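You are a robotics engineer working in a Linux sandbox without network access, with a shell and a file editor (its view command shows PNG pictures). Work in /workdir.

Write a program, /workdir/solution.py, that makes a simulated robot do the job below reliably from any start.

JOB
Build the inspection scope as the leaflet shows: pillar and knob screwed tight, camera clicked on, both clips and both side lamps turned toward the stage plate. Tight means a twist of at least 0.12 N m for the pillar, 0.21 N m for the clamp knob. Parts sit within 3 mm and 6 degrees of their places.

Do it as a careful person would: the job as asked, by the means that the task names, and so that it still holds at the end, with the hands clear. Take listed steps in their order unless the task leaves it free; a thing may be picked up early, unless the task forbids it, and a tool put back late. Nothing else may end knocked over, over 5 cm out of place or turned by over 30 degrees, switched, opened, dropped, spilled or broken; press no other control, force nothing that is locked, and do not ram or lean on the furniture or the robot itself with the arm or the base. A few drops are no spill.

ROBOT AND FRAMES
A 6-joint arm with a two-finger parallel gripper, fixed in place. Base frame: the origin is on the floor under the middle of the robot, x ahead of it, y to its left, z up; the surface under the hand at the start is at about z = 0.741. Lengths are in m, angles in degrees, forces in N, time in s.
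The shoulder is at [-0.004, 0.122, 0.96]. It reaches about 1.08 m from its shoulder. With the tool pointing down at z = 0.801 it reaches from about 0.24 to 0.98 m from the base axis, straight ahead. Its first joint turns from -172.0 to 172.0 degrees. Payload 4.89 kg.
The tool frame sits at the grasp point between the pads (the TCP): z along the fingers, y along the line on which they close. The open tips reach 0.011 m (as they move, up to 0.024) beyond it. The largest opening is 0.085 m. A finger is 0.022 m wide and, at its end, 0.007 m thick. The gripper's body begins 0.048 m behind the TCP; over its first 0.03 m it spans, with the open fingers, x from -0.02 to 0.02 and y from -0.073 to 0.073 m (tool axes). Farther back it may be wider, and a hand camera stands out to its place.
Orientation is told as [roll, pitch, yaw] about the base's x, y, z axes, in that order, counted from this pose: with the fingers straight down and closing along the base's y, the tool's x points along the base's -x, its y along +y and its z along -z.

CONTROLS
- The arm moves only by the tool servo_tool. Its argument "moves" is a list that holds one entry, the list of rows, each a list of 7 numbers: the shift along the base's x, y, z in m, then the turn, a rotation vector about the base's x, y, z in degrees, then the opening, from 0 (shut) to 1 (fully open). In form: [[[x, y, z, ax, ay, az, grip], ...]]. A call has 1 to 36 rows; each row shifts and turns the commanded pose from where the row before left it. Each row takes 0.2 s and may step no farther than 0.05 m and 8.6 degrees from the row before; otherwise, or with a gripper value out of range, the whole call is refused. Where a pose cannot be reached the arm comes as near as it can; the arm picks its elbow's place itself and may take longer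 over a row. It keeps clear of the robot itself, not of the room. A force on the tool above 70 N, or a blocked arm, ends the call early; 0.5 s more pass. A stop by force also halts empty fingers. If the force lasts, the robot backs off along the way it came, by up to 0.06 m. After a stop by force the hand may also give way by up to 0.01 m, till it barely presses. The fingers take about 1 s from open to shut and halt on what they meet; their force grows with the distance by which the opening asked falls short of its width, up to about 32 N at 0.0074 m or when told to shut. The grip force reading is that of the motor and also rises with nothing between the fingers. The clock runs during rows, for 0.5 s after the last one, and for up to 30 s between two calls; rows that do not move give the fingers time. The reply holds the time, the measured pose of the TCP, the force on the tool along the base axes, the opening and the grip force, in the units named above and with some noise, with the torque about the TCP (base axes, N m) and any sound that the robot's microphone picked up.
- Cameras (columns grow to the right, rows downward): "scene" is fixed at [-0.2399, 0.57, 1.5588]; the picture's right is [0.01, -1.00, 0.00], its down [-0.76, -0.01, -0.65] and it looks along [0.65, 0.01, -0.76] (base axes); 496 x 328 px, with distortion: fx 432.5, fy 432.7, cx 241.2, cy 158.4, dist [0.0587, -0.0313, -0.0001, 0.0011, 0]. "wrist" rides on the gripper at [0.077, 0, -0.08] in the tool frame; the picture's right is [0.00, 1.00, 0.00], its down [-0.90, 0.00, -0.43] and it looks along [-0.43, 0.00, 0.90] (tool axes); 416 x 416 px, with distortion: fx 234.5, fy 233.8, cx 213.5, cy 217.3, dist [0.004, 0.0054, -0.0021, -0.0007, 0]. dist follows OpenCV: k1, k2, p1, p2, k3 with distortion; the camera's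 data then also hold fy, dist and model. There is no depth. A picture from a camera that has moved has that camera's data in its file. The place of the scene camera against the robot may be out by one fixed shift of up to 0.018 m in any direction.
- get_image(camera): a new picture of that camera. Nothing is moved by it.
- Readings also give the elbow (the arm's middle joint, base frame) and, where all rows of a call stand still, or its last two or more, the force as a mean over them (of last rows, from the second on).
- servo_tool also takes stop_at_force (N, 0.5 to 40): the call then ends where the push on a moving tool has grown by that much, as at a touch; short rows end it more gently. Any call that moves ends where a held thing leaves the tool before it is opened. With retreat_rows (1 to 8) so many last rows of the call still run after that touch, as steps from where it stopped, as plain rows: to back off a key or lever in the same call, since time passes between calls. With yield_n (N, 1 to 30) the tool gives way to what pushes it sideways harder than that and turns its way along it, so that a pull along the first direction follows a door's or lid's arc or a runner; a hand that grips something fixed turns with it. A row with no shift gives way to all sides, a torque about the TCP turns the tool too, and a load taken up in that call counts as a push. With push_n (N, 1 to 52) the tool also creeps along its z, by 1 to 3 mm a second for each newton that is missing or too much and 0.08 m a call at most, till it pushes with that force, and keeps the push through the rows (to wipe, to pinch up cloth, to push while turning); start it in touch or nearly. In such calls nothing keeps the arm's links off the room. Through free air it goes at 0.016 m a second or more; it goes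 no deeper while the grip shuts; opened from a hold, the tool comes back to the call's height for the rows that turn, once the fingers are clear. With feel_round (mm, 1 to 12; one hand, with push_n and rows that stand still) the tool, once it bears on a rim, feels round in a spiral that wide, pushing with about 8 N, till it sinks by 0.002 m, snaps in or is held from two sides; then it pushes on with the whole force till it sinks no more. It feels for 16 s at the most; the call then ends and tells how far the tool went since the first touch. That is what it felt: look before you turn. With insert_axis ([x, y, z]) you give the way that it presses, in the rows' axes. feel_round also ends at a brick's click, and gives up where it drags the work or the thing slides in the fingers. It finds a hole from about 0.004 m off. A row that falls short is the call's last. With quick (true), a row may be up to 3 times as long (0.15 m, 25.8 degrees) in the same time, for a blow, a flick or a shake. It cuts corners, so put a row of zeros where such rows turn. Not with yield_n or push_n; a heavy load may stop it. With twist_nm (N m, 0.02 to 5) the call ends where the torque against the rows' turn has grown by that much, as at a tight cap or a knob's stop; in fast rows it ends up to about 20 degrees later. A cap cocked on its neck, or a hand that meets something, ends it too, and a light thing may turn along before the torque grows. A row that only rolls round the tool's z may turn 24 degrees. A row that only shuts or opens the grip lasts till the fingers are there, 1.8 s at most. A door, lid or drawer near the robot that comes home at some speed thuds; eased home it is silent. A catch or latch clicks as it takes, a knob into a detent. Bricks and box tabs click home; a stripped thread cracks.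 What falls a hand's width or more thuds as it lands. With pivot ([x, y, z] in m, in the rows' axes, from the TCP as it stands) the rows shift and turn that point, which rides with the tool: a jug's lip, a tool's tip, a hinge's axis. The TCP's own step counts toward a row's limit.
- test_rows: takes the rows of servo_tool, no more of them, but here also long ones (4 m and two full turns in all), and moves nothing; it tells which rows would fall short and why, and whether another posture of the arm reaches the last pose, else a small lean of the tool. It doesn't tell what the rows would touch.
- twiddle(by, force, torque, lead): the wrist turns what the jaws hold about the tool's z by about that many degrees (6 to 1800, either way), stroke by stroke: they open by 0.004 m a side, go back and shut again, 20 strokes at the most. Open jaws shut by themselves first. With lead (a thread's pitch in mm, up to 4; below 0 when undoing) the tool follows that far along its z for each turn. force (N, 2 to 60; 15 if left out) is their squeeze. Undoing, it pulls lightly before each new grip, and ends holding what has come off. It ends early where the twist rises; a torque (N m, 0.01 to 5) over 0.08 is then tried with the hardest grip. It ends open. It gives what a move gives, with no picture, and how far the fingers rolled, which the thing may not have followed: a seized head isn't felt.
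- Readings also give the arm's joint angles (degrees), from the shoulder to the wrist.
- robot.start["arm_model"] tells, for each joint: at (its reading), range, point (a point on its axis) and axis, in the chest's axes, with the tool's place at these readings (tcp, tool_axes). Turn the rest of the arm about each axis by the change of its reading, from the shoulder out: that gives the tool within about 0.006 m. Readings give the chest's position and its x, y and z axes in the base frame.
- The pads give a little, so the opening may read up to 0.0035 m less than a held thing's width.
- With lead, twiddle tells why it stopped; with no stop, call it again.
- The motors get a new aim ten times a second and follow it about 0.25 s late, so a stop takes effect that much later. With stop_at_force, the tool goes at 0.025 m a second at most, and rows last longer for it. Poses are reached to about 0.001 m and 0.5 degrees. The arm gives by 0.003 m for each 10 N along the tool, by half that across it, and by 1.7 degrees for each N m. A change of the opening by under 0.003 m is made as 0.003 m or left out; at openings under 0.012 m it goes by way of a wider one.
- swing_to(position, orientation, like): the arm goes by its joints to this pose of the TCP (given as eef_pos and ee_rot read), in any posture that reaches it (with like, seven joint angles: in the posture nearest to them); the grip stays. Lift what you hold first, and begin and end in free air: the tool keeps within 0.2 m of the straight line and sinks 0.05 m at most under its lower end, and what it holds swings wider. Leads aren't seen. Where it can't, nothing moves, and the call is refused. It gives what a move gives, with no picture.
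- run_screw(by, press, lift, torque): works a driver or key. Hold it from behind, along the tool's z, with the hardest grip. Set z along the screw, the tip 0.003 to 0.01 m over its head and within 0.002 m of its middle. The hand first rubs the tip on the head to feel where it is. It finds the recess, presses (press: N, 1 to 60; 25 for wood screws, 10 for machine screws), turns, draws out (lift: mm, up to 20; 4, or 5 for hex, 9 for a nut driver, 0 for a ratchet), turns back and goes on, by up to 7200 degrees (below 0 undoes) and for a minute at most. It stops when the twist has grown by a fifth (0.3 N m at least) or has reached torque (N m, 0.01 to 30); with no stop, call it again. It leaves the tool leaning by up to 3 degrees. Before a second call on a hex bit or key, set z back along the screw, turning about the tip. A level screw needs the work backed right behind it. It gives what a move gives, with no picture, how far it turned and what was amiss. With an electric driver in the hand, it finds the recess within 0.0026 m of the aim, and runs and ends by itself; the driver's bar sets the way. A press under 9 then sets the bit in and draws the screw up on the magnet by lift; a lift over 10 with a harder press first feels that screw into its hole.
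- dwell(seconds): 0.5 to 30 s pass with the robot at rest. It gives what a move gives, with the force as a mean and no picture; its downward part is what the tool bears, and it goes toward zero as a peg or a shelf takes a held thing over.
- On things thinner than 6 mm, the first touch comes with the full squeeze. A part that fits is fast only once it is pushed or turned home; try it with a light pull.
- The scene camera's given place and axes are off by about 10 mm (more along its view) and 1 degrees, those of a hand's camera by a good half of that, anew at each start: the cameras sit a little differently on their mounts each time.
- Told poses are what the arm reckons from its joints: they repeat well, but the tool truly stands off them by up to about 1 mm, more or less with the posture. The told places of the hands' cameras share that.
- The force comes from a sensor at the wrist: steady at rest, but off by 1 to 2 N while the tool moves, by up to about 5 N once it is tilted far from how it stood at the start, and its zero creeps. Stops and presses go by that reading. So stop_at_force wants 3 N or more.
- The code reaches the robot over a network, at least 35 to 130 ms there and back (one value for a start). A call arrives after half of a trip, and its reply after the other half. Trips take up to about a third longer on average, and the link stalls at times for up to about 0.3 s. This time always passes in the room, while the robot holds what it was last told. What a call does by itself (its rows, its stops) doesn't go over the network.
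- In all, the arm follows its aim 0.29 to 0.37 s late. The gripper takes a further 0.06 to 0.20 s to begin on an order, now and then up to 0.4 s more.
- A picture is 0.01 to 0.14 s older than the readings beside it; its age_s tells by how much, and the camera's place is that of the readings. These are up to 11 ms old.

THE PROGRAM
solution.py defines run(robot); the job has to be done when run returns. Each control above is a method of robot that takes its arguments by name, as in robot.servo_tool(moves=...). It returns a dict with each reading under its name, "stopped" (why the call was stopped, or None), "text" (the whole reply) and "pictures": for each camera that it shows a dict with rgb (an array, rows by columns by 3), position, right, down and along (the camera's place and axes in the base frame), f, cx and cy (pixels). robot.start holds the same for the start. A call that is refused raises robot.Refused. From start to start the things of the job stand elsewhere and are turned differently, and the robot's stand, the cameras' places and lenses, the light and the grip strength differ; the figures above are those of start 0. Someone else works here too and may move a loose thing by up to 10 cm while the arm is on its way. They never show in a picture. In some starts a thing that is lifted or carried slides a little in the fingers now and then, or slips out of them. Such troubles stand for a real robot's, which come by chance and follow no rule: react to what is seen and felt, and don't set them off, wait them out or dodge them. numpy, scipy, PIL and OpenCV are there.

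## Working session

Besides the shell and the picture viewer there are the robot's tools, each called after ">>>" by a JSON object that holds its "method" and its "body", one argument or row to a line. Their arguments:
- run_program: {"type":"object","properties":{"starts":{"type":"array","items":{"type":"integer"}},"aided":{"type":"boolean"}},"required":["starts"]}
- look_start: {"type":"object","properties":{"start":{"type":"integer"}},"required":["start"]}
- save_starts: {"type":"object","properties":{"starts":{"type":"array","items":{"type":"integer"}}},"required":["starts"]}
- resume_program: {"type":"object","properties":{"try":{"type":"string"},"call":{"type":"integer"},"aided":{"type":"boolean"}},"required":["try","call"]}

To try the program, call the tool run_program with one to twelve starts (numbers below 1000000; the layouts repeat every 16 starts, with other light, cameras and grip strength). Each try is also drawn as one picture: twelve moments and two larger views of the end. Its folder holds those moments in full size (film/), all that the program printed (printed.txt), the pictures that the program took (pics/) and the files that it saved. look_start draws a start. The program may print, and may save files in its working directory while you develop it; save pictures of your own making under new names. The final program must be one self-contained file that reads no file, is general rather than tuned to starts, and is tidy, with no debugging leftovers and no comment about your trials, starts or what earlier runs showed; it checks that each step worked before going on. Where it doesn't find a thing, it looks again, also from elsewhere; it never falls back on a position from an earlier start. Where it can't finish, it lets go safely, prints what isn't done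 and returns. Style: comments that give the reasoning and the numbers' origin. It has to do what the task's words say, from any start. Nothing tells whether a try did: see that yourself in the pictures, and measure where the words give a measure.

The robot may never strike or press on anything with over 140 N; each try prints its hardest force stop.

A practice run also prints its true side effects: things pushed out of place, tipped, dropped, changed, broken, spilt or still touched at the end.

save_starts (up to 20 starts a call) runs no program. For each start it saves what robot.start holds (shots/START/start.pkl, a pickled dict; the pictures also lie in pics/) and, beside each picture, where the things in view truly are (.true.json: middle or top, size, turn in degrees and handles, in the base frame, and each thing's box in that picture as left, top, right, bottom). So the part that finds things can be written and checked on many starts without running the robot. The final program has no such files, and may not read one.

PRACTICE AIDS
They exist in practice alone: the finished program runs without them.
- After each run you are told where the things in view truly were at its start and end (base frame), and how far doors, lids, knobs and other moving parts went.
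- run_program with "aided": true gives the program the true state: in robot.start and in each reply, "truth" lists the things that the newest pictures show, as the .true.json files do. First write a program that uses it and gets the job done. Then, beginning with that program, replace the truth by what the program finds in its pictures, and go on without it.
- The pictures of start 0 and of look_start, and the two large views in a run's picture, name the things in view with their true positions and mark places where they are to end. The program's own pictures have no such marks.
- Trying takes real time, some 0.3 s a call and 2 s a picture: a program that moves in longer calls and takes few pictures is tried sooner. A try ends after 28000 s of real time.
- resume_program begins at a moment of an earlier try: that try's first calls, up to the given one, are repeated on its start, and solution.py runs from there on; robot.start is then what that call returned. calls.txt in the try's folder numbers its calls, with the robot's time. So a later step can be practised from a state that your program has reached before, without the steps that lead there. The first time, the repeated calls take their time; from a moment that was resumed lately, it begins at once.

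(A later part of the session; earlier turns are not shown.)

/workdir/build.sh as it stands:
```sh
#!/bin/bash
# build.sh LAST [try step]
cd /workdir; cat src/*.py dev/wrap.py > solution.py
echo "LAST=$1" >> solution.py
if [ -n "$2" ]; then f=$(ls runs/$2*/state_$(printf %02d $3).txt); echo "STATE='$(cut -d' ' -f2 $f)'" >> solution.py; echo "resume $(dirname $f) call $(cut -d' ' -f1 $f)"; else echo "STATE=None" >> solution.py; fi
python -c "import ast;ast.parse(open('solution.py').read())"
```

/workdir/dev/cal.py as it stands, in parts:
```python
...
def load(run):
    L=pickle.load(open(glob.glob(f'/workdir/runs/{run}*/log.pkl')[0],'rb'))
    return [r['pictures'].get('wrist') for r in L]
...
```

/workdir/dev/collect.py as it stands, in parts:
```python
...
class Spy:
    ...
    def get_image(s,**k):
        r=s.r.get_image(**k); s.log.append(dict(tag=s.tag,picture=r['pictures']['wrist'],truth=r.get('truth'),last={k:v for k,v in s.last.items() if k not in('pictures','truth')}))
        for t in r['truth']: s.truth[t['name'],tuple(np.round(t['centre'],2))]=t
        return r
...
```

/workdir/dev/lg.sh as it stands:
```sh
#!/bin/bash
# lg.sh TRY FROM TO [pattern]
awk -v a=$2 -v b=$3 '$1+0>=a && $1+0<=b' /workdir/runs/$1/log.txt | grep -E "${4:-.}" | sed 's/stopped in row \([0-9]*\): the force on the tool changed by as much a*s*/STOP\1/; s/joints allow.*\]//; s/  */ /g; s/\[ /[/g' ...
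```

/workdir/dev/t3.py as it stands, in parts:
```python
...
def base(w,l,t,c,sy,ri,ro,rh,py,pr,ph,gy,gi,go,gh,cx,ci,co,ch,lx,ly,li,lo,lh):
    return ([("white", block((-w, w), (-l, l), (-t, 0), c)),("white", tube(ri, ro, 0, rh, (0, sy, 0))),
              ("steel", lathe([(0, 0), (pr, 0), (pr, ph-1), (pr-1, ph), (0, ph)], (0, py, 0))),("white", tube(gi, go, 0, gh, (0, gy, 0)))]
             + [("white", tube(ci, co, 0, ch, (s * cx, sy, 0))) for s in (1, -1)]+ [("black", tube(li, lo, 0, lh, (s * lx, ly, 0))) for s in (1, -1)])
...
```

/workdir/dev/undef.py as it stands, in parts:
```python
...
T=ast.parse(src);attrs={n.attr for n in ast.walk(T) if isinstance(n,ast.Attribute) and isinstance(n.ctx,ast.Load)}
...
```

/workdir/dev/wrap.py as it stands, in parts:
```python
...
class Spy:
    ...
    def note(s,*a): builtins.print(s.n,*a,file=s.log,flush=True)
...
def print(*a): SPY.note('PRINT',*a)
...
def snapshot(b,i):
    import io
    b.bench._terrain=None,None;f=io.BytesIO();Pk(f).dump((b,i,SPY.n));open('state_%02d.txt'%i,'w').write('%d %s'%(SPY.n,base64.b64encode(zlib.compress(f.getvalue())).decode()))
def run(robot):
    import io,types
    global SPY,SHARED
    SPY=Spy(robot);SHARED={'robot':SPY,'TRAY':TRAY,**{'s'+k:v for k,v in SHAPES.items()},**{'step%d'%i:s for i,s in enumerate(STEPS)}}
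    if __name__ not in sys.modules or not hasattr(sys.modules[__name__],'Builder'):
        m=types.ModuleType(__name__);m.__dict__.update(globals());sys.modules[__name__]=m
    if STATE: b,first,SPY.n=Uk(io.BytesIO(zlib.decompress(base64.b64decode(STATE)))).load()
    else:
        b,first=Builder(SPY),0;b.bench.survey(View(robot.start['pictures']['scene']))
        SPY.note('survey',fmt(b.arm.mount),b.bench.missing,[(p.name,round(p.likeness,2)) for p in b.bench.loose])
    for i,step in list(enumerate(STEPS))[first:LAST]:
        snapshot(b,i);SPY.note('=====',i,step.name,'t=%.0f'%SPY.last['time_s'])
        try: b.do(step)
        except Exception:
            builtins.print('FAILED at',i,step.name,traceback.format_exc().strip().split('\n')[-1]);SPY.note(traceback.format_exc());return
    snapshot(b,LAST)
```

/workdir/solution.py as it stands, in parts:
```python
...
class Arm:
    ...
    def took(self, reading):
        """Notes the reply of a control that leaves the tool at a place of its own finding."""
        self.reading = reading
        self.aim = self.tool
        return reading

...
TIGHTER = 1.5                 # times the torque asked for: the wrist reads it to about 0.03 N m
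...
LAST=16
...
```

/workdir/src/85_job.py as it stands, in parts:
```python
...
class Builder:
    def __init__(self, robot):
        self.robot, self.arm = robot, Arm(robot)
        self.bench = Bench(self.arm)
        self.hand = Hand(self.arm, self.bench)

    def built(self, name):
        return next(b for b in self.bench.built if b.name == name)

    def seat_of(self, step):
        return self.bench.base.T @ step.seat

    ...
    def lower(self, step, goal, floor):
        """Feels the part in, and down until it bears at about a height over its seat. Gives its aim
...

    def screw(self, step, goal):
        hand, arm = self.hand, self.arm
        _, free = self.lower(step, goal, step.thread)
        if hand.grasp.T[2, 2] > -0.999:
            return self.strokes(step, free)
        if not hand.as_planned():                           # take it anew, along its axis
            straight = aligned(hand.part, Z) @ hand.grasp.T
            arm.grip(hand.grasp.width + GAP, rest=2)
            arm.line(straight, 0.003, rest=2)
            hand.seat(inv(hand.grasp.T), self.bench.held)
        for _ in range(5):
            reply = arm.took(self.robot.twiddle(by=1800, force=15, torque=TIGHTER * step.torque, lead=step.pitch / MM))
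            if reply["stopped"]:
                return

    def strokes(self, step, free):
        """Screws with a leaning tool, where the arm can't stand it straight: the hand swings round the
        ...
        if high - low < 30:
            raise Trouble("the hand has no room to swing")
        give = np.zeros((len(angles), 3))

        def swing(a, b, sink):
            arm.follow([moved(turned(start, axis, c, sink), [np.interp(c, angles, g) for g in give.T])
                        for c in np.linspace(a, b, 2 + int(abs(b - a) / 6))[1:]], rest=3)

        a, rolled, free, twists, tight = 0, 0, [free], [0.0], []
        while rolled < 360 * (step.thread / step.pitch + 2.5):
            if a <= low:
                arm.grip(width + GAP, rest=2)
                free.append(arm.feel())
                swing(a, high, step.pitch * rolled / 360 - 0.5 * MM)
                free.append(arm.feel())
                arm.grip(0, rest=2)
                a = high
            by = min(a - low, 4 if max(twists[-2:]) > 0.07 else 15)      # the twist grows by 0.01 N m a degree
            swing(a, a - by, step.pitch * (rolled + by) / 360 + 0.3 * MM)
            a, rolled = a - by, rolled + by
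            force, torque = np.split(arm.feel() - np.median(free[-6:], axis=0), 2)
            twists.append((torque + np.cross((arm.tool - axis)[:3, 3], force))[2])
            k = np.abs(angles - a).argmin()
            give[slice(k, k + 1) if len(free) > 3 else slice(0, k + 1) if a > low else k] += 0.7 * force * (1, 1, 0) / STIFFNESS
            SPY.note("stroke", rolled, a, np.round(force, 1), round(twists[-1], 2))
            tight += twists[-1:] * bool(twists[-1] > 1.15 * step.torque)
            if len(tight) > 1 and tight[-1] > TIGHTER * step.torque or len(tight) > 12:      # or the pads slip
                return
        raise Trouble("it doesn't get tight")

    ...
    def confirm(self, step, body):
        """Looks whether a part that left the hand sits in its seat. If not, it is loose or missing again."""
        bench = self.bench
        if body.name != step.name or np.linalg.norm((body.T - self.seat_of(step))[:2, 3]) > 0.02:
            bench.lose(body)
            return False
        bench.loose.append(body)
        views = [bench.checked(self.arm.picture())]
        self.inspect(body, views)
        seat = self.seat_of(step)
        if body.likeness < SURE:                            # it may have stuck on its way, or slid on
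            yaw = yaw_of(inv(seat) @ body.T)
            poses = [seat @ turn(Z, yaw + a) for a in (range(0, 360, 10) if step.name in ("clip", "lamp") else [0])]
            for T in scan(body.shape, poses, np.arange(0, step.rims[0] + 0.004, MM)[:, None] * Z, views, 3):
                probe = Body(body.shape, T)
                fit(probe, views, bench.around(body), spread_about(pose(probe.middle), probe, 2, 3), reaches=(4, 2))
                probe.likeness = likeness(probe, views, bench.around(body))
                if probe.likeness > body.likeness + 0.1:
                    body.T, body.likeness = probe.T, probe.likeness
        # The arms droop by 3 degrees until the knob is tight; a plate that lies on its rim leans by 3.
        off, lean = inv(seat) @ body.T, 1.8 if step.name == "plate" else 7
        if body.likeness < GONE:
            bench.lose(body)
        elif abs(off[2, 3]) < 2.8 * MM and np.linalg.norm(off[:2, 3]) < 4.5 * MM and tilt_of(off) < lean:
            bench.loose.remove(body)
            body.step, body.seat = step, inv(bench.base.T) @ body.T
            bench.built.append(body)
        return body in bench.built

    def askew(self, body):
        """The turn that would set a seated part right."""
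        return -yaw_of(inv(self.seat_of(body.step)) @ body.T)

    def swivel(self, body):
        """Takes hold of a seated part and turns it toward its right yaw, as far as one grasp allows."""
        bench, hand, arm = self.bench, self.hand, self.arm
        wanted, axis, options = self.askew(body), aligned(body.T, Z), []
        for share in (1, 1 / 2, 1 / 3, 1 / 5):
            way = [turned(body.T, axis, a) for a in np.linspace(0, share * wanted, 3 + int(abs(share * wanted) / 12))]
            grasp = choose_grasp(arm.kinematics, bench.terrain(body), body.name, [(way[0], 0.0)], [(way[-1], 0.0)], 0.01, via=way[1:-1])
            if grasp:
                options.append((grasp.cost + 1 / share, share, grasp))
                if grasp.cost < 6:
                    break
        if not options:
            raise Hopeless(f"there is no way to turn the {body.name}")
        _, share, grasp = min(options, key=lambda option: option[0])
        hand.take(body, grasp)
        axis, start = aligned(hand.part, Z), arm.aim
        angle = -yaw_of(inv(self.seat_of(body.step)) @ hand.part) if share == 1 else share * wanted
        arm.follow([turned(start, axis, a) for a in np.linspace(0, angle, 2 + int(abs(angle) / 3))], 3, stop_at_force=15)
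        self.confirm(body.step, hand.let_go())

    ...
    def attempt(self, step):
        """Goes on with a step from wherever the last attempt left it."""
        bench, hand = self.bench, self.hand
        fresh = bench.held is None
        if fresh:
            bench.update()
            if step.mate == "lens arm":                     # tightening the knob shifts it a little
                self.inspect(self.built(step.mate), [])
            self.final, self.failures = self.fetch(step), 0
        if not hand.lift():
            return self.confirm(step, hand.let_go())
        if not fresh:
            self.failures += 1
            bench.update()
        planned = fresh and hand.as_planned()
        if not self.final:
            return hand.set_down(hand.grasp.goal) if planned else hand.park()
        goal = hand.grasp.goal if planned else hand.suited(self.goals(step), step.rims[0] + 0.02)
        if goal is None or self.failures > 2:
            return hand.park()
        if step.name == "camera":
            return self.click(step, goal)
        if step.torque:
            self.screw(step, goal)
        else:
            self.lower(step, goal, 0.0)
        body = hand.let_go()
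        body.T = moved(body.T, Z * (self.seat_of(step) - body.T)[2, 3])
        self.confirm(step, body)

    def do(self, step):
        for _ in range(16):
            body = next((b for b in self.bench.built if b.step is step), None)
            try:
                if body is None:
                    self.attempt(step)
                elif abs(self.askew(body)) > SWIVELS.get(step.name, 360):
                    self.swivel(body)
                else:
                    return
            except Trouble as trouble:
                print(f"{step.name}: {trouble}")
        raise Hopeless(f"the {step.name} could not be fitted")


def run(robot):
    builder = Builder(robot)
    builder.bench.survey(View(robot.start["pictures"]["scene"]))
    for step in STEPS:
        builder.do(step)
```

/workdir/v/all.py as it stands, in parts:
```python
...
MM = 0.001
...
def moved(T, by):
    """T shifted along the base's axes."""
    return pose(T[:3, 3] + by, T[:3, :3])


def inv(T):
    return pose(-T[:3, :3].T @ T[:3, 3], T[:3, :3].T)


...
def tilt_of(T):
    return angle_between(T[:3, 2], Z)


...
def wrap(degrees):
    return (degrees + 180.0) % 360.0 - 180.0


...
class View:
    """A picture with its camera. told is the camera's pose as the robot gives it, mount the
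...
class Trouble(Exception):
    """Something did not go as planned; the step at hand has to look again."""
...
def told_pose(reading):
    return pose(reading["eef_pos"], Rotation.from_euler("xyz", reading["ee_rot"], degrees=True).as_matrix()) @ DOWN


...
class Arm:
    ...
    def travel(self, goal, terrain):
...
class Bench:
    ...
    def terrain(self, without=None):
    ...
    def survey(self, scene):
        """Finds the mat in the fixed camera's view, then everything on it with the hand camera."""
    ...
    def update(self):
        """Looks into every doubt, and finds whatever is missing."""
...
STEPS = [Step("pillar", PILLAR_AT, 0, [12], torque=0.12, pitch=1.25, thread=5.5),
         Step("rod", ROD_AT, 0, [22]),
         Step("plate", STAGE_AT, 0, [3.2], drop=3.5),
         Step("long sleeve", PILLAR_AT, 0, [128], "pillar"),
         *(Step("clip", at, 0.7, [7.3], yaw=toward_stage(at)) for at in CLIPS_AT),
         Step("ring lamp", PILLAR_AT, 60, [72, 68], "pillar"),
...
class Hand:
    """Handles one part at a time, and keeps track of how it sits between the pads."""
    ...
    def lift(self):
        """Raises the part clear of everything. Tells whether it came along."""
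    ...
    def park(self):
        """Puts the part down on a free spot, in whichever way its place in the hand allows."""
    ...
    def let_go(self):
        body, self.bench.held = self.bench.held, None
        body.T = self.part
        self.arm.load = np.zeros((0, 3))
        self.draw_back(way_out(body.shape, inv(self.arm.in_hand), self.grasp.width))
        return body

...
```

```bash
cd /workdir && python - <<'E'
import re
p='src/85_job.py';s=open(p).read()
def rep(a,b):
    global s
    assert s.count(a)==1,(s.count(a),a)
    s=s.replace(a,b)
rep("""        self.hand = Hand(self.arm, self.bench)

    def built""","""        self.hand = Hand(self.arm, self.bench)
        self.final = False          # whether the held part is on its way to its seat, or only to a free spot
        self.failures = 0           # how often it has failed to get there

    def built""")
rep('''    def screw(self, step, goal):
        hand, arm = self.hand, self.arm
        _, free = self.lower(step, goal, step.thread)
        if hand.grasp.T[2, 2] > -0.999:
            return self.strokes(step, free)
''','''    def in_thread(self, step):
        """Whether the held part may have caught its thread: lifting it would lift the base."""
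        off = inv(self.seat_of(step)) @ self.hand.part
        return bool(step.torque) and np.linalg.norm(off[:2, 3]) < 4.5 * MM and off[2, 3] < step.thread - MM and tilt_of(off) < 7

    def screw(self, step):
        hand, arm = self.hand, self.arm
        if hand.grasp.T[2, 2] > -0.999:
            return self.strokes(step)
''')
rep('''            if reply["stopped"]:
                return

    def strokes(self, step, free):''','''            if "torque" in (reply["stopped"] or ""):
                return
        raise Trouble("it doesn't get tight")

    def strokes(self, step):''')
rep("""        a, rolled, free, twists, tight = 0, 0, [free], [0.0], []
        while rolled < 360 * (step.thread / step.pitch + 2.5):
            if a <= low:
""","""        a, rolled, free, twists, tight = 0, 0, [], [0.0], []
        while rolled < 360 * (step.thread / step.pitch + 2.5):
            if a <= low or not free:
""")
rep("if len(free) > 3 else","if len(free) > 2 else")
rep("""        if not hand.lift():
            return self.confirm(step, hand.let_go())
        if not fresh:""","""        if self.in_thread(step):
            self.screw(step)
            return self.release(step)
        if not hand.lift():
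            return self.confirm(step, hand.let_go())
        if not fresh:""")
rep("""        if step.torque:
            self.screw(step, goal)
        else:
            self.lower(step, goal, 0.0)
        body = hand.let_go()
        body.T = moved(body.T, Z * (self.seat_of(step) - body.T)[2, 3])
        self.confirm(step, body)
""","""        self.lower(step, goal, step.thread)
        if step.torque:
            self.screw(step)
        self.release(step)

    def release(self, step):
        body = self.hand.let_go()
        body.T = moved(body.T, Z * (self.seat_of(step) - body.T)[2, 3])
        self.confirm(step, body)
""")
rep("""                    self.attempt(step)
                elif abs""","""                    self.attempt(step)
                elif body.doubted:
                    self.bench.built.remove(body)
                    self.confirm(step, body)
                elif abs""")
rep("""        wanted, axis, options = self.askew(body)""","""        bench.update()
        wanted, axis, options = self.askew(body)""")
rep("""        off, lean = inv(seat) @ body.T, 1.8 if step.name == "plate" else 7
""","""        off, lean = inv(seat) @ body.T, 1.8 if step.name == "plate" else 7
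        rise = 0.6 * step.thread or 2.8 * MM
""")
rep("abs(off[2, 3]) < 2.8 * MM and","abs(off[2, 3]) < rise and")
s=s[:s.index("\n\ndef run(robot)")]+'''
    def retire(self, step):
        """Leaves the hand empty and well clear of everything."""
        bench, hand = self.bench, self.hand
        for _ in range(4):
            try:
                if bench.held and (bench.base and self.in_thread(step) or not hand.lift()):
                    hand.let_go()
                elif bench.held:
                    hand.park()
                return self.arm.travel(told_pose(self.robot.start), bench.terrain())
            except Trouble as trouble:
                print(f"Clearing the hand: {trouble}")


def run(robot):
    builder, step = Builder(robot), STEPS[0]
    try:
        builder.bench.survey(View(robot.start["pictures"]["scene"]))
        for step in STEPS:
            builder.do(step)
        print("The scope is built.")
    except Exception as cause:                              # whatever it is, the hand must still be cleared
        print(f"Not done: {', '.join(s.name for s in STEPS[STEPS.index(step):])} ({cause}).")
    builder.retire(step)
'''
open(p,'w').write(s)
p='dev/wrap.py';s=open(p).read()
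rep("SPY.note(traceback.format_exc());return","SPY.note(traceback.format_exc());b.retire(step);return")
rep("    snapshot(b,LAST)","    snapshot(b,LAST)\n    if LAST==16: b.retire(step);SPY.note('retired')")
open(p,'w').write(s)
E
cat src/*.py > v/all.py; python dev/undef.py v/all.py; ./build.sh 16
```

```text
unused local hull within
unused local colour __init__
unused local gx ridges
unused local gy ridges
unused local around paint
unused local h paint
unused local w paint
unused local seen front_first
unused local u mark
unused local v mark
unused local c wire
unused local k genexpr
unused local T find_tray
unused local middle recover
unused local y recover
unused local ground examine
unused local place examine
unused local heights placings
unused local kind crowding
unused local along pecks
unused local price goals
undefined SPY strokes
unused local sink strokes
unused local k inspect
unused local yaw confirm
unused local axis swivel
unused local start swivel
unused globals ['run']
unused attrs set() {'__init__'}
```

>>> {"method": "run_program", "body": {
  "starts": [0,12,4,13]
}}

```text
start 0: the program ran to its end; ended at 5096 s after 2669 calls; force stops 0; side effects: none; picture: runs/016_start0/film.png
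truly, at the start (base frame, m): scope base middle [0.487, 0.727, 0.76], turned -45.0 degrees; stage plate middle [0.318, 0.658, 0.746], turned 103.0 degrees; stage clip middle [0.341, 0.613, 0.747], turned -172.0 degrees; side lamp middle [0.411, 0.426, 0.749], turned 148.0 degrees; stage clip middle [0.508, 0.482, 0.755], turned -67.0 degrees; side lamp middle [0.532, 0.607, 0.75], turned 100.0 degrees; guide rod middle [0.71, 0.557, 0.813], turned -45.0 degrees; long sleeve middle [0.695, 0.501, 0.777], turned -159.0 degrees; short sleeve middle [0.401, 0.601, 0.757], turned 150.0 degrees; ring lamp middle [0.359, 0.861, 0.751], turned 132.0 degrees; lens arm middle [0.2, 0.905, 0.753], turned -94.0 degrees; top washer middle [0.607, 0.363, 0.757], turned -45.0 degrees; zoom lens middle [0.205, 0.747, 0.789], turned -32.0 degrees; camera adapter middle [0.819, 0.596, 0.762], turned 77.0 degrees; pillar middle [0.755, 0.512, 0.821], turned -45.0 degrees; clamp knob middle [0.378, 0.497, 0.755], turned -176.0 degrees
truly, at the end (base frame, m): scope base middle [0.487, 0.728, 0.76], turned -45.0 degrees; stage plate middle [0.471, 0.712, 0.76], turned 41.0 degrees; stage clip middle [0.447, 0.736, 0.767], turned -45.0 degrees; side lamp middle [0.538, 0.699, 0.792], turned 169.0 degrees; stage clip middle [0.497, 0.688, 0.767], turned 136.0 degrees; side lamp middle [0.457, 0.78, 0.793], turned -82.0 degrees; long sleeve middle [0.528, 0.769, 0.786], turned -147.0 degrees; short sleeve middle [0.528, 0.769, 0.849], turned -20.0 degrees; ring lamp middle [0.499, 0.744, 0.825], turned -49.0 degrees; lens arm middle [0.502, 0.748, 0.875], turned -52.0 degrees; top washer middle [0.529, 0.769, 0.889], turned 103.0 degrees; zoom lens middle [0.26, 0.73, 0.789], turned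 -157.0 degrees; camera adapter middle [0.819, 0.596, 0.762], turned 77.0 degrees; clamp knob middle [0.528, 0.769, 0.905], turned 92.0 degrees; video camera middle [0.636, 0.284, 0.764], turned 143.0 degrees; parts board middle [0.622, 0.503, 0.755], turned -45.0 degrees
FAILED at 13 lens <run_path>.Hopeless: the lens could not be fitted

start 12: the program ran to its end; ended at 122 s after 49 calls; force stops 0; side effects: none; picture: runs/016_start12/film.png
truly, at the start (base frame, m): scope base middle [0.593, 0.678, 0.76], turned -54.0 degrees; stage plate middle [0.497, 0.491, 0.746], turned -133.0 degrees; stage clip middle [0.674, 0.209, 0.75], turned 49.0 degrees; side lamp middle [0.749, 0.25, 0.747], turned 111.0 degrees; stage clip middle [0.441, 0.598, 0.75], turned 134.0 degrees; side lamp middle [0.775, 0.321, 0.75], turned -76.0 degrees; guide rod middle [0.781, 0.486, 0.813], turned -45.0 degrees; long sleeve middle [0.868, 0.574, 0.772], turned -117.0 degrees; short sleeve middle [0.54, 0.309, 0.757], turned 23.0 degrees; ring lamp middle [0.4, 0.753, 0.751], turned -55.0 degrees; lens arm middle [0.392, 0.935, 0.753], turned 163.0 degrees; top washer middle [0.677, 0.293, 0.757], turned -45.0 degrees; zoom lens middle [0.318, 0.599, 0.789], turned 15.0 degrees; camera adapter middle [0.616, 0.256, 0.762], turned 13.0 degrees; pillar middle [0.826, 0.441, 0.821], turned -45.0 degrees; clamp knob middle [0.402, 0.486, 0.755], turned -44.0 degrees
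truly, at the end (base frame, m): scope base middle [0.593, 0.678, 0.76], turned -54.0 degrees; stage plate middle [0.497, 0.491, 0.746], turned -133.0 degrees; stage clip middle [0.674, 0.209, 0.75], turned 49.0 degrees; side lamp middle [0.749, 0.25, 0.747], turned 111.0 degrees; stage clip middle [0.441, 0.598, 0.75], turned 134.0 degrees; side lamp middle [0.775, 0.321, 0.75], turned -76.0 degrees; guide rod middle [0.781, 0.486, 0.813], turned -45.0 degrees; long sleeve middle [0.868, 0.574, 0.772], turned -117.0 degrees; short sleeve middle [0.54, 0.309, 0.757], turned 23.0 degrees; ring lamp middle [0.4, 0.753, 0.751], turned -55.0 degrees; lens arm middle [0.392, 0.935, 0.753], turned 163.0 degrees; top washer middle [0.677, 0.293, 0.757], turned -45.0 degrees; zoom lens middle [0.318, 0.599, 0.789], turned 15.0 degrees; camera adapter middle [0.616, 0.256, 0.762], turned 13.0 degrees; pillar middle [0.826, 0.441, 0.821], turned -45.0 degrees; clamp knob middle [0.402, 0.486, 0.755], turned -44.0 degrees
FAILED at 0 pillar <run_path>.Hopeless: the lamp is nowhere to be seen

start 4: the program ran to its end; ended at 991 s after 485 calls; force stops 0; side effects: none; picture: runs/016_start4/film.png
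truly, at the start (base frame, m): scope base middle [0.466, 0.631, 0.76], turned -41.0 degrees; stage plate middle [0.3, 0.673, 0.746], turned -19.0 degrees; stage clip middle [0.565, 0.559, 0.752], turned -111.0 degrees; side lamp middle [0.527, 0.3, 0.753], turned -54.0 degrees; stage clip middle [0.325, 0.647, 0.748], turned -116.0 degrees; side lamp middle [0.869, 0.519, 0.749], turned -149.0 degrees; guide rod middle [0.71, 0.486, 0.813], turned -45.0 degrees; long sleeve middle [0.739, 0.563, 0.772], turned 135.0 degrees; short sleeve middle [0.563, 0.76, 0.757], turned 113.0 degrees; ring lamp middle [0.411, 0.828, 0.751], turned -44.0 degrees; lens arm middle [0.303, 0.879, 0.753], turned -75.0 degrees; top washer middle [0.607, 0.293, 0.757], turned -45.0 degrees; zoom lens middle [0.353, 0.502, 0.789], turned -69.0 degrees; camera adapter middle [0.7, 0.601, 0.762], turned 168.0 degrees; pillar middle [0.755, 0.441, 0.821], turned -45.0 degrees; clamp knob middle [0.394, 0.451, 0.755], turned -45.0 degrees
truly, at the end (base frame, m): scope base middle [0.466, 0.631, 0.76], turned -41.0 degrees; stage plate middle [0.452, 0.614, 0.76], turned 68.0 degrees; stage clip middle [0.478, 0.591, 0.767], turned 139.0 degrees; side lamp middle [0.527, 0.3, 0.753], turned -54.0 degrees; stage clip middle [0.28, 0.597, 0.747], turned 38.0 degrees; side lamp middle [0.869, 0.519, 0.749], turned -149.0 degrees; guide rod middle [0.525, 0.698, 0.822], turned -16.0 degrees; long sleeve middle [0.504, 0.675, 0.786], turned 139.0 degrees; short sleeve middle [0.563, 0.76, 0.757], turned 113.0 degrees; ring lamp middle [0.411, 0.828, 0.751], turned -44.0 degrees; lens arm middle [0.303, 0.879, 0.753], turned -75.0 degrees; top washer middle [0.607, 0.293, 0.757], turned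 -45.0 degrees; zoom lens middle [0.353, 0.502, 0.789], turned -69.0 degrees; camera adapter middle [0.7, 0.601, 0.762], turned 168.0 degrees; pillar middle [0.505, 0.675, 0.83], turned -154.0 degrees; clamp knob middle [0.394, 0.451, 0.755], turned -45.0 degrees
FAILED at 5 clip <run_path>.Hopeless: the clip could not be fitted

start 13: the program ran to its end; ended at 2538 s after 1228 calls; force stops 0; side effects: none; picture: runs/016_start13/film.png
truly, at the start (base frame, m): scope base middle [0.476, 0.613, 0.76], turned -47.0 degrees; stage plate middle [0.311, 0.96, 0.746], turned -89.0 degrees; stage clip middle [0.407, 0.456, 0.75], turned -91.0 degrees; side lamp middle [0.53, 0.79, 0.749], turned 82.0 degrees; stage clip middle [0.47, 0.349, 0.75], turned 119.0 degrees; side lamp middle [0.718, 0.597, 0.749], turned -159.0 degrees; guide rod middle [0.71, 0.486, 0.813], turned -45.0 degrees; long sleeve middle [0.725, 0.406, 0.777], turned 133.0 degrees; short sleeve middle [0.76, 0.356, 0.757], turned 29.0 degrees; ring lamp middle [0.325, 0.748, 0.751], turned -18.0 degrees; lens arm middle [0.137, 0.798, 0.753], turned 127.0 degrees; top washer middle [0.607, 0.293, 0.757], turned -45.0 degrees; zoom lens middle [0.328, 0.523, 0.789], turned 20.0 degrees; camera adapter middle [0.829, 0.461, 0.758], turned 120.0 degrees; pillar middle [0.755, 0.441, 0.821], turned -45.0 degrees; clamp knob middle [0.588, 0.447, 0.76], turned -169.0 degrees
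truly, at the end (base frame, m): scope base middle [0.476, 0.614, 0.76], turned -46.0 degrees; stage plate middle [0.461, 0.598, 0.76], turned -54.0 degrees; stage clip middle [0.437, 0.623, 0.767], turned -46.0 degrees; side lamp middle [0.449, 0.665, 0.792], turned -81.0 degrees; guide rod middle [0.541, 0.674, 0.822], turned -61.0 degrees; long sleeve middle [0.519, 0.654, 0.786], turned 79.0 degrees; short sleeve middle [0.518, 0.654, 0.849], turned -170.0 degrees; ring lamp middle [0.489, 0.629, 0.825], turned -50.0 degrees; lens arm middle [0.493, 0.633, 0.875], turned -51.0 degrees; top washer middle [0.519, 0.654, 0.889], turned 6.0 degrees; zoom lens middle [0.457, 0.603, 0.885], turned 37.0 degrees; camera adapter middle [0.829, 0.461, 0.758], turned 120.0 degrees; clamp knob middle [0.518, 0.654, 0.905], turned -105.0 degrees; video camera middle [0.635, 0.496, 0.77], turned 23.0 degrees; parts board middle [0.622, 0.432, 0.755], turned -45.0 degrees
FAILED at 13 lens <run_path>.Hopeless: the lens could not be fitted
```

```bash
cd /workdir && for r in 016_start0 016_start13; do echo $r; dev/lg.sh $r 0 9999 "=====|PRINT" 80 | awk '/=====/{printf "%s:%s ",$1,$4} /PRINT/{print}' | head -14; echo; dev/lg.sh $r 0 9999 "confirm (ring|lens arm|washer|knob|pillar|rod|short)|inspect arm|^[0-9]+ screw" 150 | head -16; done
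```

```text
016_start0
56:pillar 217:rod 249:plate 278:long 312:clip 344:clip 441 PRINT clip: the grasp missed
515:ring 551:short 585:lens 622:washer 655:knob 904 PRINT knob: the arm fell short
927:lamp 972:lamp 1083:lens 1225 PRINT lens: it doesn't go in
1352 PRINT lens: it doesn't go in
1473 PRINT lens: it doesn't go in
1623 PRINT lens: it doesn't go in
1745 PRINT lens: it doesn't go in
1866 PRINT lens: it doesn't go in
2016 PRINT lens: it doesn't go in
2137 PRINT lens: it doesn't go in
2267 PRINT lens: it doesn't go in
2418 PRINT lens: it doesn't go in
2539 PRINT lens: it doesn't go in
2660 PRINT lens: it doesn't go in

217 confirm pillar True 0.42 [0.02 -0.1 1.31 -0.05 0.2 86.7 ]
249 confirm rod True 0.54 [-1.27 0.72 0.08 0.12 0.55 -0.15]
551 confirm ring lamp True 0.67 [-0.06 0.38 1.04 3.15 0.36 -0.04]
585 confirm short sleeve True 0.78 [0.21 0.54 1.32 -0.01 2.01 -152.07]
622 confirm lens arm True 0.67 [0.49 0.41 1.3 3. 0.22 -0.05]
655 confirm washer True 0.53 [0.61 0.29 1.35 1.01 -4.03 163.88]
927 confirm knob True 0.64 [-0.06 -0.19 0.14 -0.04 0.57 -7.86]
1091 inspect arm [-0.39 0.68 1.01 3.69 1.74 0.03]
1489 inspect arm [-0.95 1.43 0.96 4.13 2.82 0.08]
1882 inspect arm [-1.1 1.67 1.13 4.53 3.17 0.13]
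2283 inspect arm [-1.29 3.41 0.8 5.5 3.34 -0.28]
016_start13
30:pillar 76:rod 108:plate 137:long 172:clip 203:clip 234:ring 268:short 304:lens 339:washer 371:knob 406:lamp 481:lamp 553:lens 
68 screw/attempt [517.9 653.2 889.7] F [0. -0.2 0.1] M [6 4 1] w31.3 fingers rolled: 960.0 strokes: 6
69 screw/attempt [517.7 653.8 888. ] F [-0. -0.4 0.5] M [3 -1 0] w31.3 the twist at the wrist rose to the torque asked for fingers rolled: 460.0 strok
76 confirm pillar True 0.49 [-0.05 -0.11 1.65 -0.16 0.11 -89.33]
108 confirm rod True 0.64 [-0.29 0.18 0.2 0.15 0.19 -14.93]
268 confirm ring lamp True 0.61 [0.23 0.4 1.43 3.75 -0.6 0.07]
304 confirm short sleeve True 0.73 [0.26 0.44 1.72 0.28 -2.39 149.07]
339 confirm lens arm True 0.73 [0.47 0.32 1.64 3.55 -0.28 -0.02]
371 confirm washer True 0.67 [0.84 0.32 1.54 3.14 -1.34 59.3 ]
399 screw/attempt [518. 654.1 931.8] F [0.5 0. 0.7] M [1 5 -1] w47.6 fingers rolled: 1050.0 strokes: 7
400 screw/attempt [517.6 653.6 929.3] F [0.2 -0. 0.8] M [4 5 0] w47.6 fingers rolled: 900.0 strokes: 6
401 screw/attempt [517.7 653.8 929.5] F [0.3 -0.2 0.7] M [5 -2 -1] w47.3 the twist at the wrist rose to the torque asked for fingers rolled: 251.0 str
406 confirm knob True 0.64 [0.11 -0.14 0.2 0.51 -0.12 102.47]
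561 inspect arm [0.42 0.36 0.37 2.88 -0.97 -1.99]
672 inspect arm [0.66 0.6 -0.47 0.91 -2.25 -3.08]
708 inspect arm [0.09 0.2 0.13 0.29 0.85 -4.23]
744 inspect arm [0.13 0.16 0.15 0.3 0.66 -4.36]
```

```bash
cd /workdir && grep -H "inspect arm" runs/*/log.txt | sed 's/log.txt//; s/  */ /g' | grep -v 016_ | cut -c1-100 | head -12; dev/lg.sh 016_start13 371 560 "took|home|sight|plan|stop|STOP|confirm" 130 | grep -v "sight" | head -30
```

```text
371 confirm washer True 0.67 [0.84 0.32 1.54 3.14 -1.34 59.3 ]
377 plan knob 0.1 lean 0/0 True [0. 0. 13.]
384 took knob w32.0 [-0.04 0. -0.42 0. 0. 0. ]
398 lower/attempt [517.7 654. 935. ] F [0.2 -0.2 1.2] M [2 1 1] w32.0 STOP7
398 home [0.02 -0.03 7.29] [-0.06 -0.13 0.62]
406 confirm knob True 0.64 [0.11 -0.14 0.2 0.51 -0.12 102.47]
412 plan lamp 1.5 lean 5/5 False [0.07 -4. 27. ]
419 took lamp w14.8 [-0.04 -0. -0.12 -0. 0.31 -0. ]
425 set_down/attempt [280.2 649.7 769.8] F [-0.4 -0.5 1.8] M [4 -7 0] w14.8 STOP9
433 plan lamp 2.0 lean 4/5 False [-0.05 -4. 27. ]
440 took lamp w14.8 [-0.28 -0. -0.49 -0. 0.19 0. ]
447 set_down/attempt [356.4 754.6 770.2] F [0.4 -0.4 1.8] M [4 6 0] w14.8 STOP9
455 plan lamp 5.7 lean 44/44 True [-0.11 2. 25. ]
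462 took lamp w14.8 [-0.04 0. 0.17 0. 0.19 0. ]
476 lower/attempt [535.7 560.2 799. ] F [-0.2 0.1 3. ] M [-33 5 5] w14.8 STOP10
476 home [-0.06 0.4 1.03] [-0.18 -0.35 0.44]
481 confirm lamp True 0.55 [-0.48 1.07 0.67 1.04 0.6 -0.42]
487 plan lamp 7.0 lean 44/45 True [-0.03 2. 21. ]
494 took lamp w14.8 [0.63 0. 0.01 0. -0.25 0. ]
509 lower/attempt [429.2 691.5 794.5] F [-1.4 1.7 2. ] M [-7 -1 -4] w14.8 STOP10
509 home [-0.32 0.67 1.33] [-0.88 0.1 0.98]
514 confirm lamp True 0.55 [-0.03 -0.45 0.97 -0.71 1.26 134.95]
521 took lamp w14.8 [0.37 0. -0.5 0. -0.05 -0. ]
527 confirm lamp True 0.47 [-0.9 -0.73 0.7 -0.5 1.26 67.36]
534 took lamp w14.8 [0.25 0. -0.25 0. -0. -0. ]
540 confirm lamp True 0.55 [-0.81 -0.69 0.88 -1.52 3.46 -3.41]
547 took lamp w14.8 [-0.35 0. -0.16 0. 0.2 0. ]
553 confirm lamp True 0.51 [-0.45 -0.61 1.01 -0.55 4.12 -1.07]
```

```bash
cd /workdir && dev/lg.sh 016_start0 655 927 "stroke " 60 | awk 'NR%12==1 || NR>150' | tail -42 | awk '{printf "%s|", $0; if(NR%3==0) print ""}' | sed 's/stroke //g'; echo; dev/lg.sh 016_start0 890 927 "PRINT|travel|confirm|look" 150 | head; echo; dev/lg.sh 016_start0 56 217 "stroke " 60 | tail -9 | awk '{printf "%s|", $0; if(NR%3==0) print ""}' | sed 's/stroke //g'
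```

```text
685 15 60 [-0.7 1.2 2.2] 0.04|700 195 15 [2.9 1.8 -0. ] 0.03|715 375 -30 [-0. 0.2 -0.3] 0.03|
733 555 60 [-0.4 0.6 3.2] 0.03|748 735 15 [0.6 1.4 2.5] 0.05|763 915 -30 [0.1 0.6 2.5] 0.02|
781 1095 60 [-0.5 1.1 2.6] 0.02|796 1275 15 [0. 0.6 3. ] 0.03|811 1455 -30 [-2.7 -1.4 -0.2] 0.04|
829 1635 60 [-1. 0.6 3.1] 0.02|844 1815 15 [-0.9 -0.1 0.2] 0.03|859 1995 -30 [-2.6 -0.9 -0.2] 0.04|
874 2153 -53 [1. 0.6 2.5] 0.05|883 2176 59 [-0.7 -2.6 2.7] 0.07|884 2180 55 [0.1 -2.9 3.4] 0.09|
885 2184 51 [-0.2 -1.4 2.4] 0.09|886 2188 47 [-0.2 -2.7 2.7] 0.1|887 2192 43 [1. -0.8 2.5] 0.13|
888 2196 39 [0.8 -3.4 3.2] 0.11|889 2200 35 [0.7 -0.6 3.6] 0.11|890 2204 31 [1.7 -0.2 3.2] 0.13|
891 2208 27 [-1.1 -1.6 2.8] 0.12|892 2212 23 [-0.1 -0.6 3.3] 0.11|893 2216 19 [-0.4 -2.8 2.8] 0.15|
894 2220 15 [0.3 0.3 2.6] 0.14|895 2224 11 [0.3 0.5 2.7] 0.13|896 2228 7 [0.9 0.2 2.9] 0.18|
897 2232 3 [-1.7 -1. 2.7] 0.18|898 2236 -1 [1.1 -1.5 2.9] 0.24|899 2240 -5 [0.2 -1.1 3.1] 0.28|
900 2244 -9 [1.1 -0.7 2.9] 0.33|921 15 0 [-0.4 -0. 2.2] 0.34|922 19 -4 [0.8 -0.4 2.6] 0.4|

904 PRINT knob: the arm fell short
927 confirm knob True 0.64 [-0.06 -0.19 0.14 -0.04 0.57 -7.86]

204 1380 45 [-0.9 -0.3 2.2] 0.02|205 1395 30 [2.3 -0.2 2.9] 0.04|206 1410 15 [1.4 -1.2 3.9] 0.01|
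207 1425 0 [0.7 0.5 3. ] 0.13|208 1429 -4 [0.8 -1.2 2.4] 0.15|209 1433 -8 [0.4 -0.1 2.4] 0.11|
210 1437 -12 [0.1 -0.1 3.2] 0.16|211 1441 -16 [-0.2 -2.1 3.9] 0.18|212 1445 -20 [0. 0.6 3.8] 0.21|
```

```bash
cd /workdir && ./build.sh 11 016_start13 10 && cat >> solution.py <<'E'
def _tr(tag):
    SPY.get_image(camera='scene');t=list(SPY.truth);SPY.get_image(camera='wrist');t+=SPY.truth
    o={}
    for x in t:
        n=x.get('name')
        if n in('lens arm','ring lamp','top washer','clamp knob','scope base','guide rod','short sleeve','long sleeve','pillar'):
            o[n.split()[0]]=[v for k,v in x.items() if 'turn' in k][0]
    SPY.note('TRUTH',tag,dict(sorted(o.items())))
def _screw(self,step):
    arm=self.arm;_tr(0);tot=0
    for by in [900,500,200,200,100,100,60,40,40,20,20,20,20,20,20,20,20,20,20,20]:
        r=arm.took(self.robot.twiddle(by=by,force=15,torque=TIGHTER*step.torque,lead=step.pitch/MM));tot+=r.get('fingers rolled',0)
        _tr(tot)
        if r['stopped']: break
Builder.screw=_screw
E
python -c "
import json,glob
f=sorted(glob.glob('shots/*/pics/*scene.true.json'))[0];d=json.load(open(f));print(str(d)[:500])"
```

```text
resume runs/016_start13 call 371
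{'time_s': 0.0, 'things': [{'name': 'scope base', 'centre': [0.487, 0.727, 0.76], 'size': [0.17, 0.204, 0.036], 'yaw': -45.0, 'tilt': 0, 'foot_top_z': [0.742, 0.778], 'box': [123, 107, 225, 187]}, {'name': 'stage plate', 'centre': [0.318, 0.658, 0.746], 'size': [0.058, 0.058, 0.008], 'yaw': 103.0, 'tilt': 0, 'foot_top_z': [0.742, 0.75], 'box': [183, 191, 210, 214]}, {'name': 'stage clip', 'centre': [0.341, 0.613, 0.747], 'size': [0.038, 0.011, 0.022], 'yaw': -172.0, 'tilt': 90, 'foot_top_z': [0.
```

```bash
cd /workdir && sed -i "s/if 'turn' in k\]\[0\]/if k=='yaw'][0],x.get('tilt')/" solution.py && tail -12 solution.py | grep yaw
```

```text
            o[n.split()[0]]=[v for k,v in x.items() if k=='yaw'][0],x.get('tilt')
```

>>> {"method": "resume_program", "body": {
  "try": "runs/016_start13",
  "call": 371,
  "aided": true
}}

```text
start 13: the program ran to its end; ended at 1153 s after 76 calls; force stops 0; side effects: none; picture: runs/017_start13/film.png
truly, at the start (base frame, m): scope base middle [0.476, 0.613, 0.76], turned -47.0 degrees; stage plate middle [0.311, 0.96, 0.746], turned -89.0 degrees; stage clip middle [0.407, 0.456, 0.75], turned -91.0 degrees; side lamp middle [0.53, 0.79, 0.749], turned 82.0 degrees; stage clip middle [0.47, 0.349, 0.75], turned 119.0 degrees; side lamp middle [0.718, 0.597, 0.749], turned -159.0 degrees; guide rod middle [0.71, 0.486, 0.813], turned -45.0 degrees; long sleeve middle [0.725, 0.406, 0.777], turned 133.0 degrees; short sleeve middle [0.76, 0.356, 0.757], turned 29.0 degrees; ring lamp middle [0.325, 0.748, 0.751], turned -18.0 degrees; lens arm middle [0.137, 0.798, 0.753], turned 127.0 degrees; top washer middle [0.607, 0.293, 0.757], turned -45.0 degrees; zoom lens middle [0.328,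 0.523, 0.789], turned 20.0 degrees; camera adapter middle [0.829, 0.461, 0.758], turned 120.0 degrees; pillar middle [0.755, 0.441, 0.821], turned -45.0 degrees; clamp knob middle [0.588, 0.447, 0.76], turned -169.0 degrees
truly, at the end (base frame, m): scope base middle [0.476, 0.614, 0.76], turned -46.0 degrees; stage plate middle [0.461, 0.598, 0.76], turned -54.0 degrees; stage clip middle [0.437, 0.623, 0.767], turned -46.0 degrees; side lamp middle [0.53, 0.79, 0.749], turned 82.0 degrees; stage clip middle [0.484, 0.574, 0.767], turned 133.0 degrees; side lamp middle [0.718, 0.597, 0.749], turned -159.0 degrees; guide rod middle [0.541, 0.673, 0.822], turned -61.0 degrees; long sleeve middle [0.518, 0.653, 0.786], turned 79.0 degrees; short sleeve middle [0.518, 0.653, 0.849], turned -171.0 degrees; ring lamp middle [0.488, 0.629, 0.825], turned -51.0 degrees; lens arm middle [0.492, 0.633, 0.875], turned -53.0 degrees; top washer middle [0.519, 0.654, 0.889], turned 5.0 degrees; zoom lens middle [0.328, 0.523, 0.789], turned 20.0 degrees; camera adapter middle [0.829, 0.461, 0.758], turned 120.0 degrees; clamp knob middle [0.518, 0.654, 0.905], turned -88.0 degrees; video camera middle [0.635, 0.496, 0.77], turned 23.0 degrees
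```

```bash
cd /workdir && grep -E "TRUTH|confirm" runs/017_start13/log.txt | sed "s/'//g; s/\.0,/,/g; s/[():{}]//g" | cut -c1-190; grep -A12 '"ring lamp"\|"lens arm"\|"base"\|"rod"' src/30_models.py | grep -v '^--' | cut -c1-200 | head -50
```

```text
400 TRUTH 0 clamp -11, 0, guide -61, 0, lens -47, 3, long 81, 0, pillar 177, 0, ring -47, 2, scope -46, 0, short -166, 2, top 12, 3
403 TRUTH 900.0 clamp 169, 0, guide -61, 0, lens -47, 3, long 80, 0, ring -48, 2, scope -46, 0, short -167, 2, top 11, 3
406 TRUTH 1400.0 clamp 29, 0, guide -61, 0, lens -48, 3, long 80, 0, ring -48, 2, scope -46, 0, short -167, 2, top 11, 3
409 TRUTH 1600.0 clamp -171, 0, guide -61, 0, lens -48, 3, long 80, 0, ring -48, 2, scope -46, 0, short -167, 2, top 11, 3
412 TRUTH 1800.0 clamp -10, 0, guide -61, 0, lens -48, 2, long 80, 0, ring -48, 2, scope -46, 0, short -167, 2, top 11, 2
415 TRUTH 1900.0 clamp -110, 0, guide -61, 0, lens -48, 2, long 80, 0, ring -48, 2, scope -46, 0, short -168, 2, top 10, 2
418 TRUTH 2000.0 clamp 150, 0, guide -61, 1, lens -49, 1, long 80, 1, ring -49, 1, scope -46, 0, short -168, 1, top 9, 1
421 TRUTH 2060.0 clamp 90, 0, guide -61, 1, lens -50, 1, long 80, 1, ring -49, 1, scope -46, 0, short -169, 1, top 9, 1
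424 TRUTH 2100.0 clamp 50, 0, guide -61, 1, lens -50, 0, long 79, 0, ring -50, 0, scope -46, 0, short -169, 0, top 8, 0
427 TRUTH 2140.0 clamp 10, 0, guide -61, 1, lens -51, 0, long 79, 0, ring -50, 0, scope -46, 0, short -170, 0, top 7, 0
430 TRUTH 2160.0 clamp -10, 0, guide -61, 1, lens -51, 0, long 79, 0, ring -50, 0, scope -46, 0, short -170, 0, top 7, 0
433 TRUTH 2180.0 clamp -30, 0, guide -61, 2, lens -52, 0, long 79, 0, ring -50, 0, scope -46, 0, short -170, 0, top 6, 0
436 TRUTH 2200.0 clamp -50, 0, guide -61, 2, lens -52, 0, long 79, 0, ring -50, 0, scope -46, 0, short -171, 0, top 6, 0
439 TRUTH 2220.0 clamp -69, 0, guide -61, 2, lens -53, 0, long 79, 0, ring -51, 0, scope -46, 0, short -171, 0, top 5, 0
442 TRUTH 2220.0 clamp -88, 0, guide -61, 2, lens -53, 0, long 79, 0, ring -51, 0, scope -46, 0, short -171, 0, top 5, 0
447 confirm knob True 0.59 [ 0.85  0.06  0.29  0.73 -0.46 64.81]
    "base": Shape([("white", block((-84.6, 84.6), (-101.6, 101.6), (-14, 0), 13.7)),
                   ("white", tube(30.2, 33, 0, 3.2, STAGE_AT)),
                   ("wire", lathe([(0, 0), (4, 0), (4, 11), (3, 12), (0, 12)], PILLAR_AT)),
                   ("white", tube(4.3, 8, 0, 22, ROD_AT))]
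                  + [("white", tube(3, 7, 0, 8, at)) for at in CLIPS_AT]
                  + [("black", tube(4.8, 9, 0, 14, at)) for at in LAMPS_AT]),
    "pillar": Shape([("steel", lathe([(0, 0), (10, 0), (10, 127), (9, 128), (3, 128), (3, 147.3),
                                      (2.3, 148), (0, 148)]))]),
    "rod": Shape([("wire", lathe([(0, 0), (4, 0), (4, 131.2), (3.2, 132), (0, 132)]))]),
    "plate": Shape([("black", lathe([(0, 0), (28.9, 0), (28.9, 8), (0, 8)]))]),
    "long sleeve": Shape([("black", tube(10.4, 15, 0, 60, chamfer=1))]),
    "short sleeve": Shape([("black", tube(10.4, 15, 0, 30, chamfer=1))]),
    "clip": Shape([("steel", lathe([(0, 0), (2.3, 0), (2.3, 7.3), (5.5, 7.3), (5.5, 19.5), (4.8, 21.8), (0, 21.8)])),
                   ("wire", block((0, 32.1), (-4.5, 4.5), (7.4, 8.3)))]),
    "ring lamp": arm_shape("lit", 18, 22, 36),
    "lens arm": arm_shape("blue", 22, 19.4, 26),
    "washer": Shape([("steel", tube(3.8, 15, 0, 6, chamfer=1))]),
    "knob": Shape([("blue", lathe([(0, 0), (9, 0), (9, 13.5), (16, 13.5), (16, 25.4), (14.4, 27), (0, 27)]))]),
    "lamp": lamp_shape(),
    "lens": Shape([("black", lathe([(0, 0), (19, 0), (19, 48), (23, 48), (23, 72.8), (21.8, 74), (0, 74)])),
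                   ("wire", tube(11.6, 17, 74, 94, chamfer=1))]),
    "adapter": Shape([("brass", lathe([(0, 0), (11, 0), (11, 16), (16, 16), (16, 36), (12, 36), (12, 40), (0, 40)]))]),
    "camera": Shape([("red", block((-23, 23), (-23, 23), (6, 46), 4)), ("black", tube(13, 17, 0, 6))]),
}

# The workplace, in the frame of the mat's top: x to the right, y to the back.
MAT_SIZE, MAT_THICKNESS, MAT_LEVEL = np.array([0.774, 0.636]), 3 * MM, 0.742
MAT = Shape([("teal", block((-387, 387), (-318, 318), (-3, 0)))], pitch=8)
         "base": Shape([("white", block((-84.6, 84.6), (-101.6, 101.6), (-14, 0)))], pitch=50)}
ON_TRAY = {"pillar": (87.7, 100.4, 0), "rod": (24, 100.4, 0), "washer": (88, -109, 7)}      # the kit's own places
LEAFLET = Shape([("white", apply(turn(X, -26), block((-210.5, 210.5), (0, 2), (0, 297))))], pitch=6)
LEAFLET_ROOM = Shape([("white", block((-214, 214), (y, 200), (0, min(2.05 * (y + 5), 270)))) for y in range(0, 130, 5)], pitch=40)
SURROUNDINGS = Shape([("wall", block((492, 700), (-700, 700), (0, 1500))),
                      ("other kit", block((-700, -470), (-700, 700), (0, 40)))], pitch=200)
```

```bash
cd /workdir && ls runs/015_start3 | grep -v "^o_\|^state" | tr '\n' ' '; ls runs | tr '\n' ' '; grep -l "confirm knob True" runs/*/log.txt; grep -h "confirm lens True\|confirm camera\|confirm adapter" runs/*/log.txt | sed 's/  */ /g' | head; sed -n 1,22p src/30_models.py
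```

```text
calls.txt film film.png log.txt pics printed.txt solution.py 002_start7 003_start7 004_start7 005_start7 006_start2 006_start7 007_start0 007_start2 008_start1 008_start3 008_start4 008_start5 008_start6 008_start7 008_start8 008_start9 009_start0 009_start10 009_start11 009_start12 009_start13 009_start14 009_start15 009_start2 010_start7 011_start7 012_start7 013_start7 014_start7 015_start0 015_start13 015_start3 015_start4 016_start0 016_start12 016_start13 016_start4 017_start13 runs/015_start3/log.txt
runs/016_start0/log.txt
runs/016_start13/log.txt
runs/017_start13/log.txt
637 confirm adapter 0.71 [ -1.72 1.39 -2.06 -0.29 -1.42 150.14]
675 confirm camera 0.74 [-0.43 1.73 -0.99 0.84 -1.28 0.09]
697 confirm camera True 0.71 [-1.38 0.9 -0.41 0.47 -0.87 -0.63]
758 confirm lens True 0.51 [ -1.17 0.62 -0.4 0.49 0.04 -14.34]
814 confirm adapter True 0.71 [ -1.7 -0.22 -0.9 1.49 -0.17 134.25]
857 confirm camera True 0.77 [-0.41 -0.82 -1.48 0.18 -0.82 0.2 ]


# ---------------------------------------------------------------- the parts
# All measures in mm, fitted to close pictures of the parts. A part's z is its axis, from its foot.
# The base's frame lies on its top, with the label toward -y.

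STAGE_AT, PILLAR_AT, ROD_AT = (0, -22, 0), (0, 58, 0), (0, 88, 0)
CLIPS_AT, LAMPS_AT = ((48, -22, 0), (-48, -22, 0)), ((68, 24, 0), (-68, 24, 0))


def arm_shape(colour, height, bore, outer):
    """The ring lamp and the lens arm: a ring 80 mm ahead of the pillar's eye, the rod's eye 30 mm behind."""
    return Shape([(colour, tube(bore, outer, 0, height, (0, -80, 0), 1)),
                  (colour, tube(10.4, 16, 0, height, chamfer=1)),
                  (colour, tube(4.4, 9, 0, height, (0, 30, 0), 1)),
                  (colour, block((-10.8, 10.8), (-77 + bore, -11.7), (0, height))),
                  (colour, block((-6, 6), (13, 24), (0, height)))], fused=True)


def lamp_shape():
    t = np.linspace(0, 1, 9)[:, None]
    knots = np.array([(0, 40), (0, 57.5), (0.8, 67.5), (13.3, 67.4)])
```

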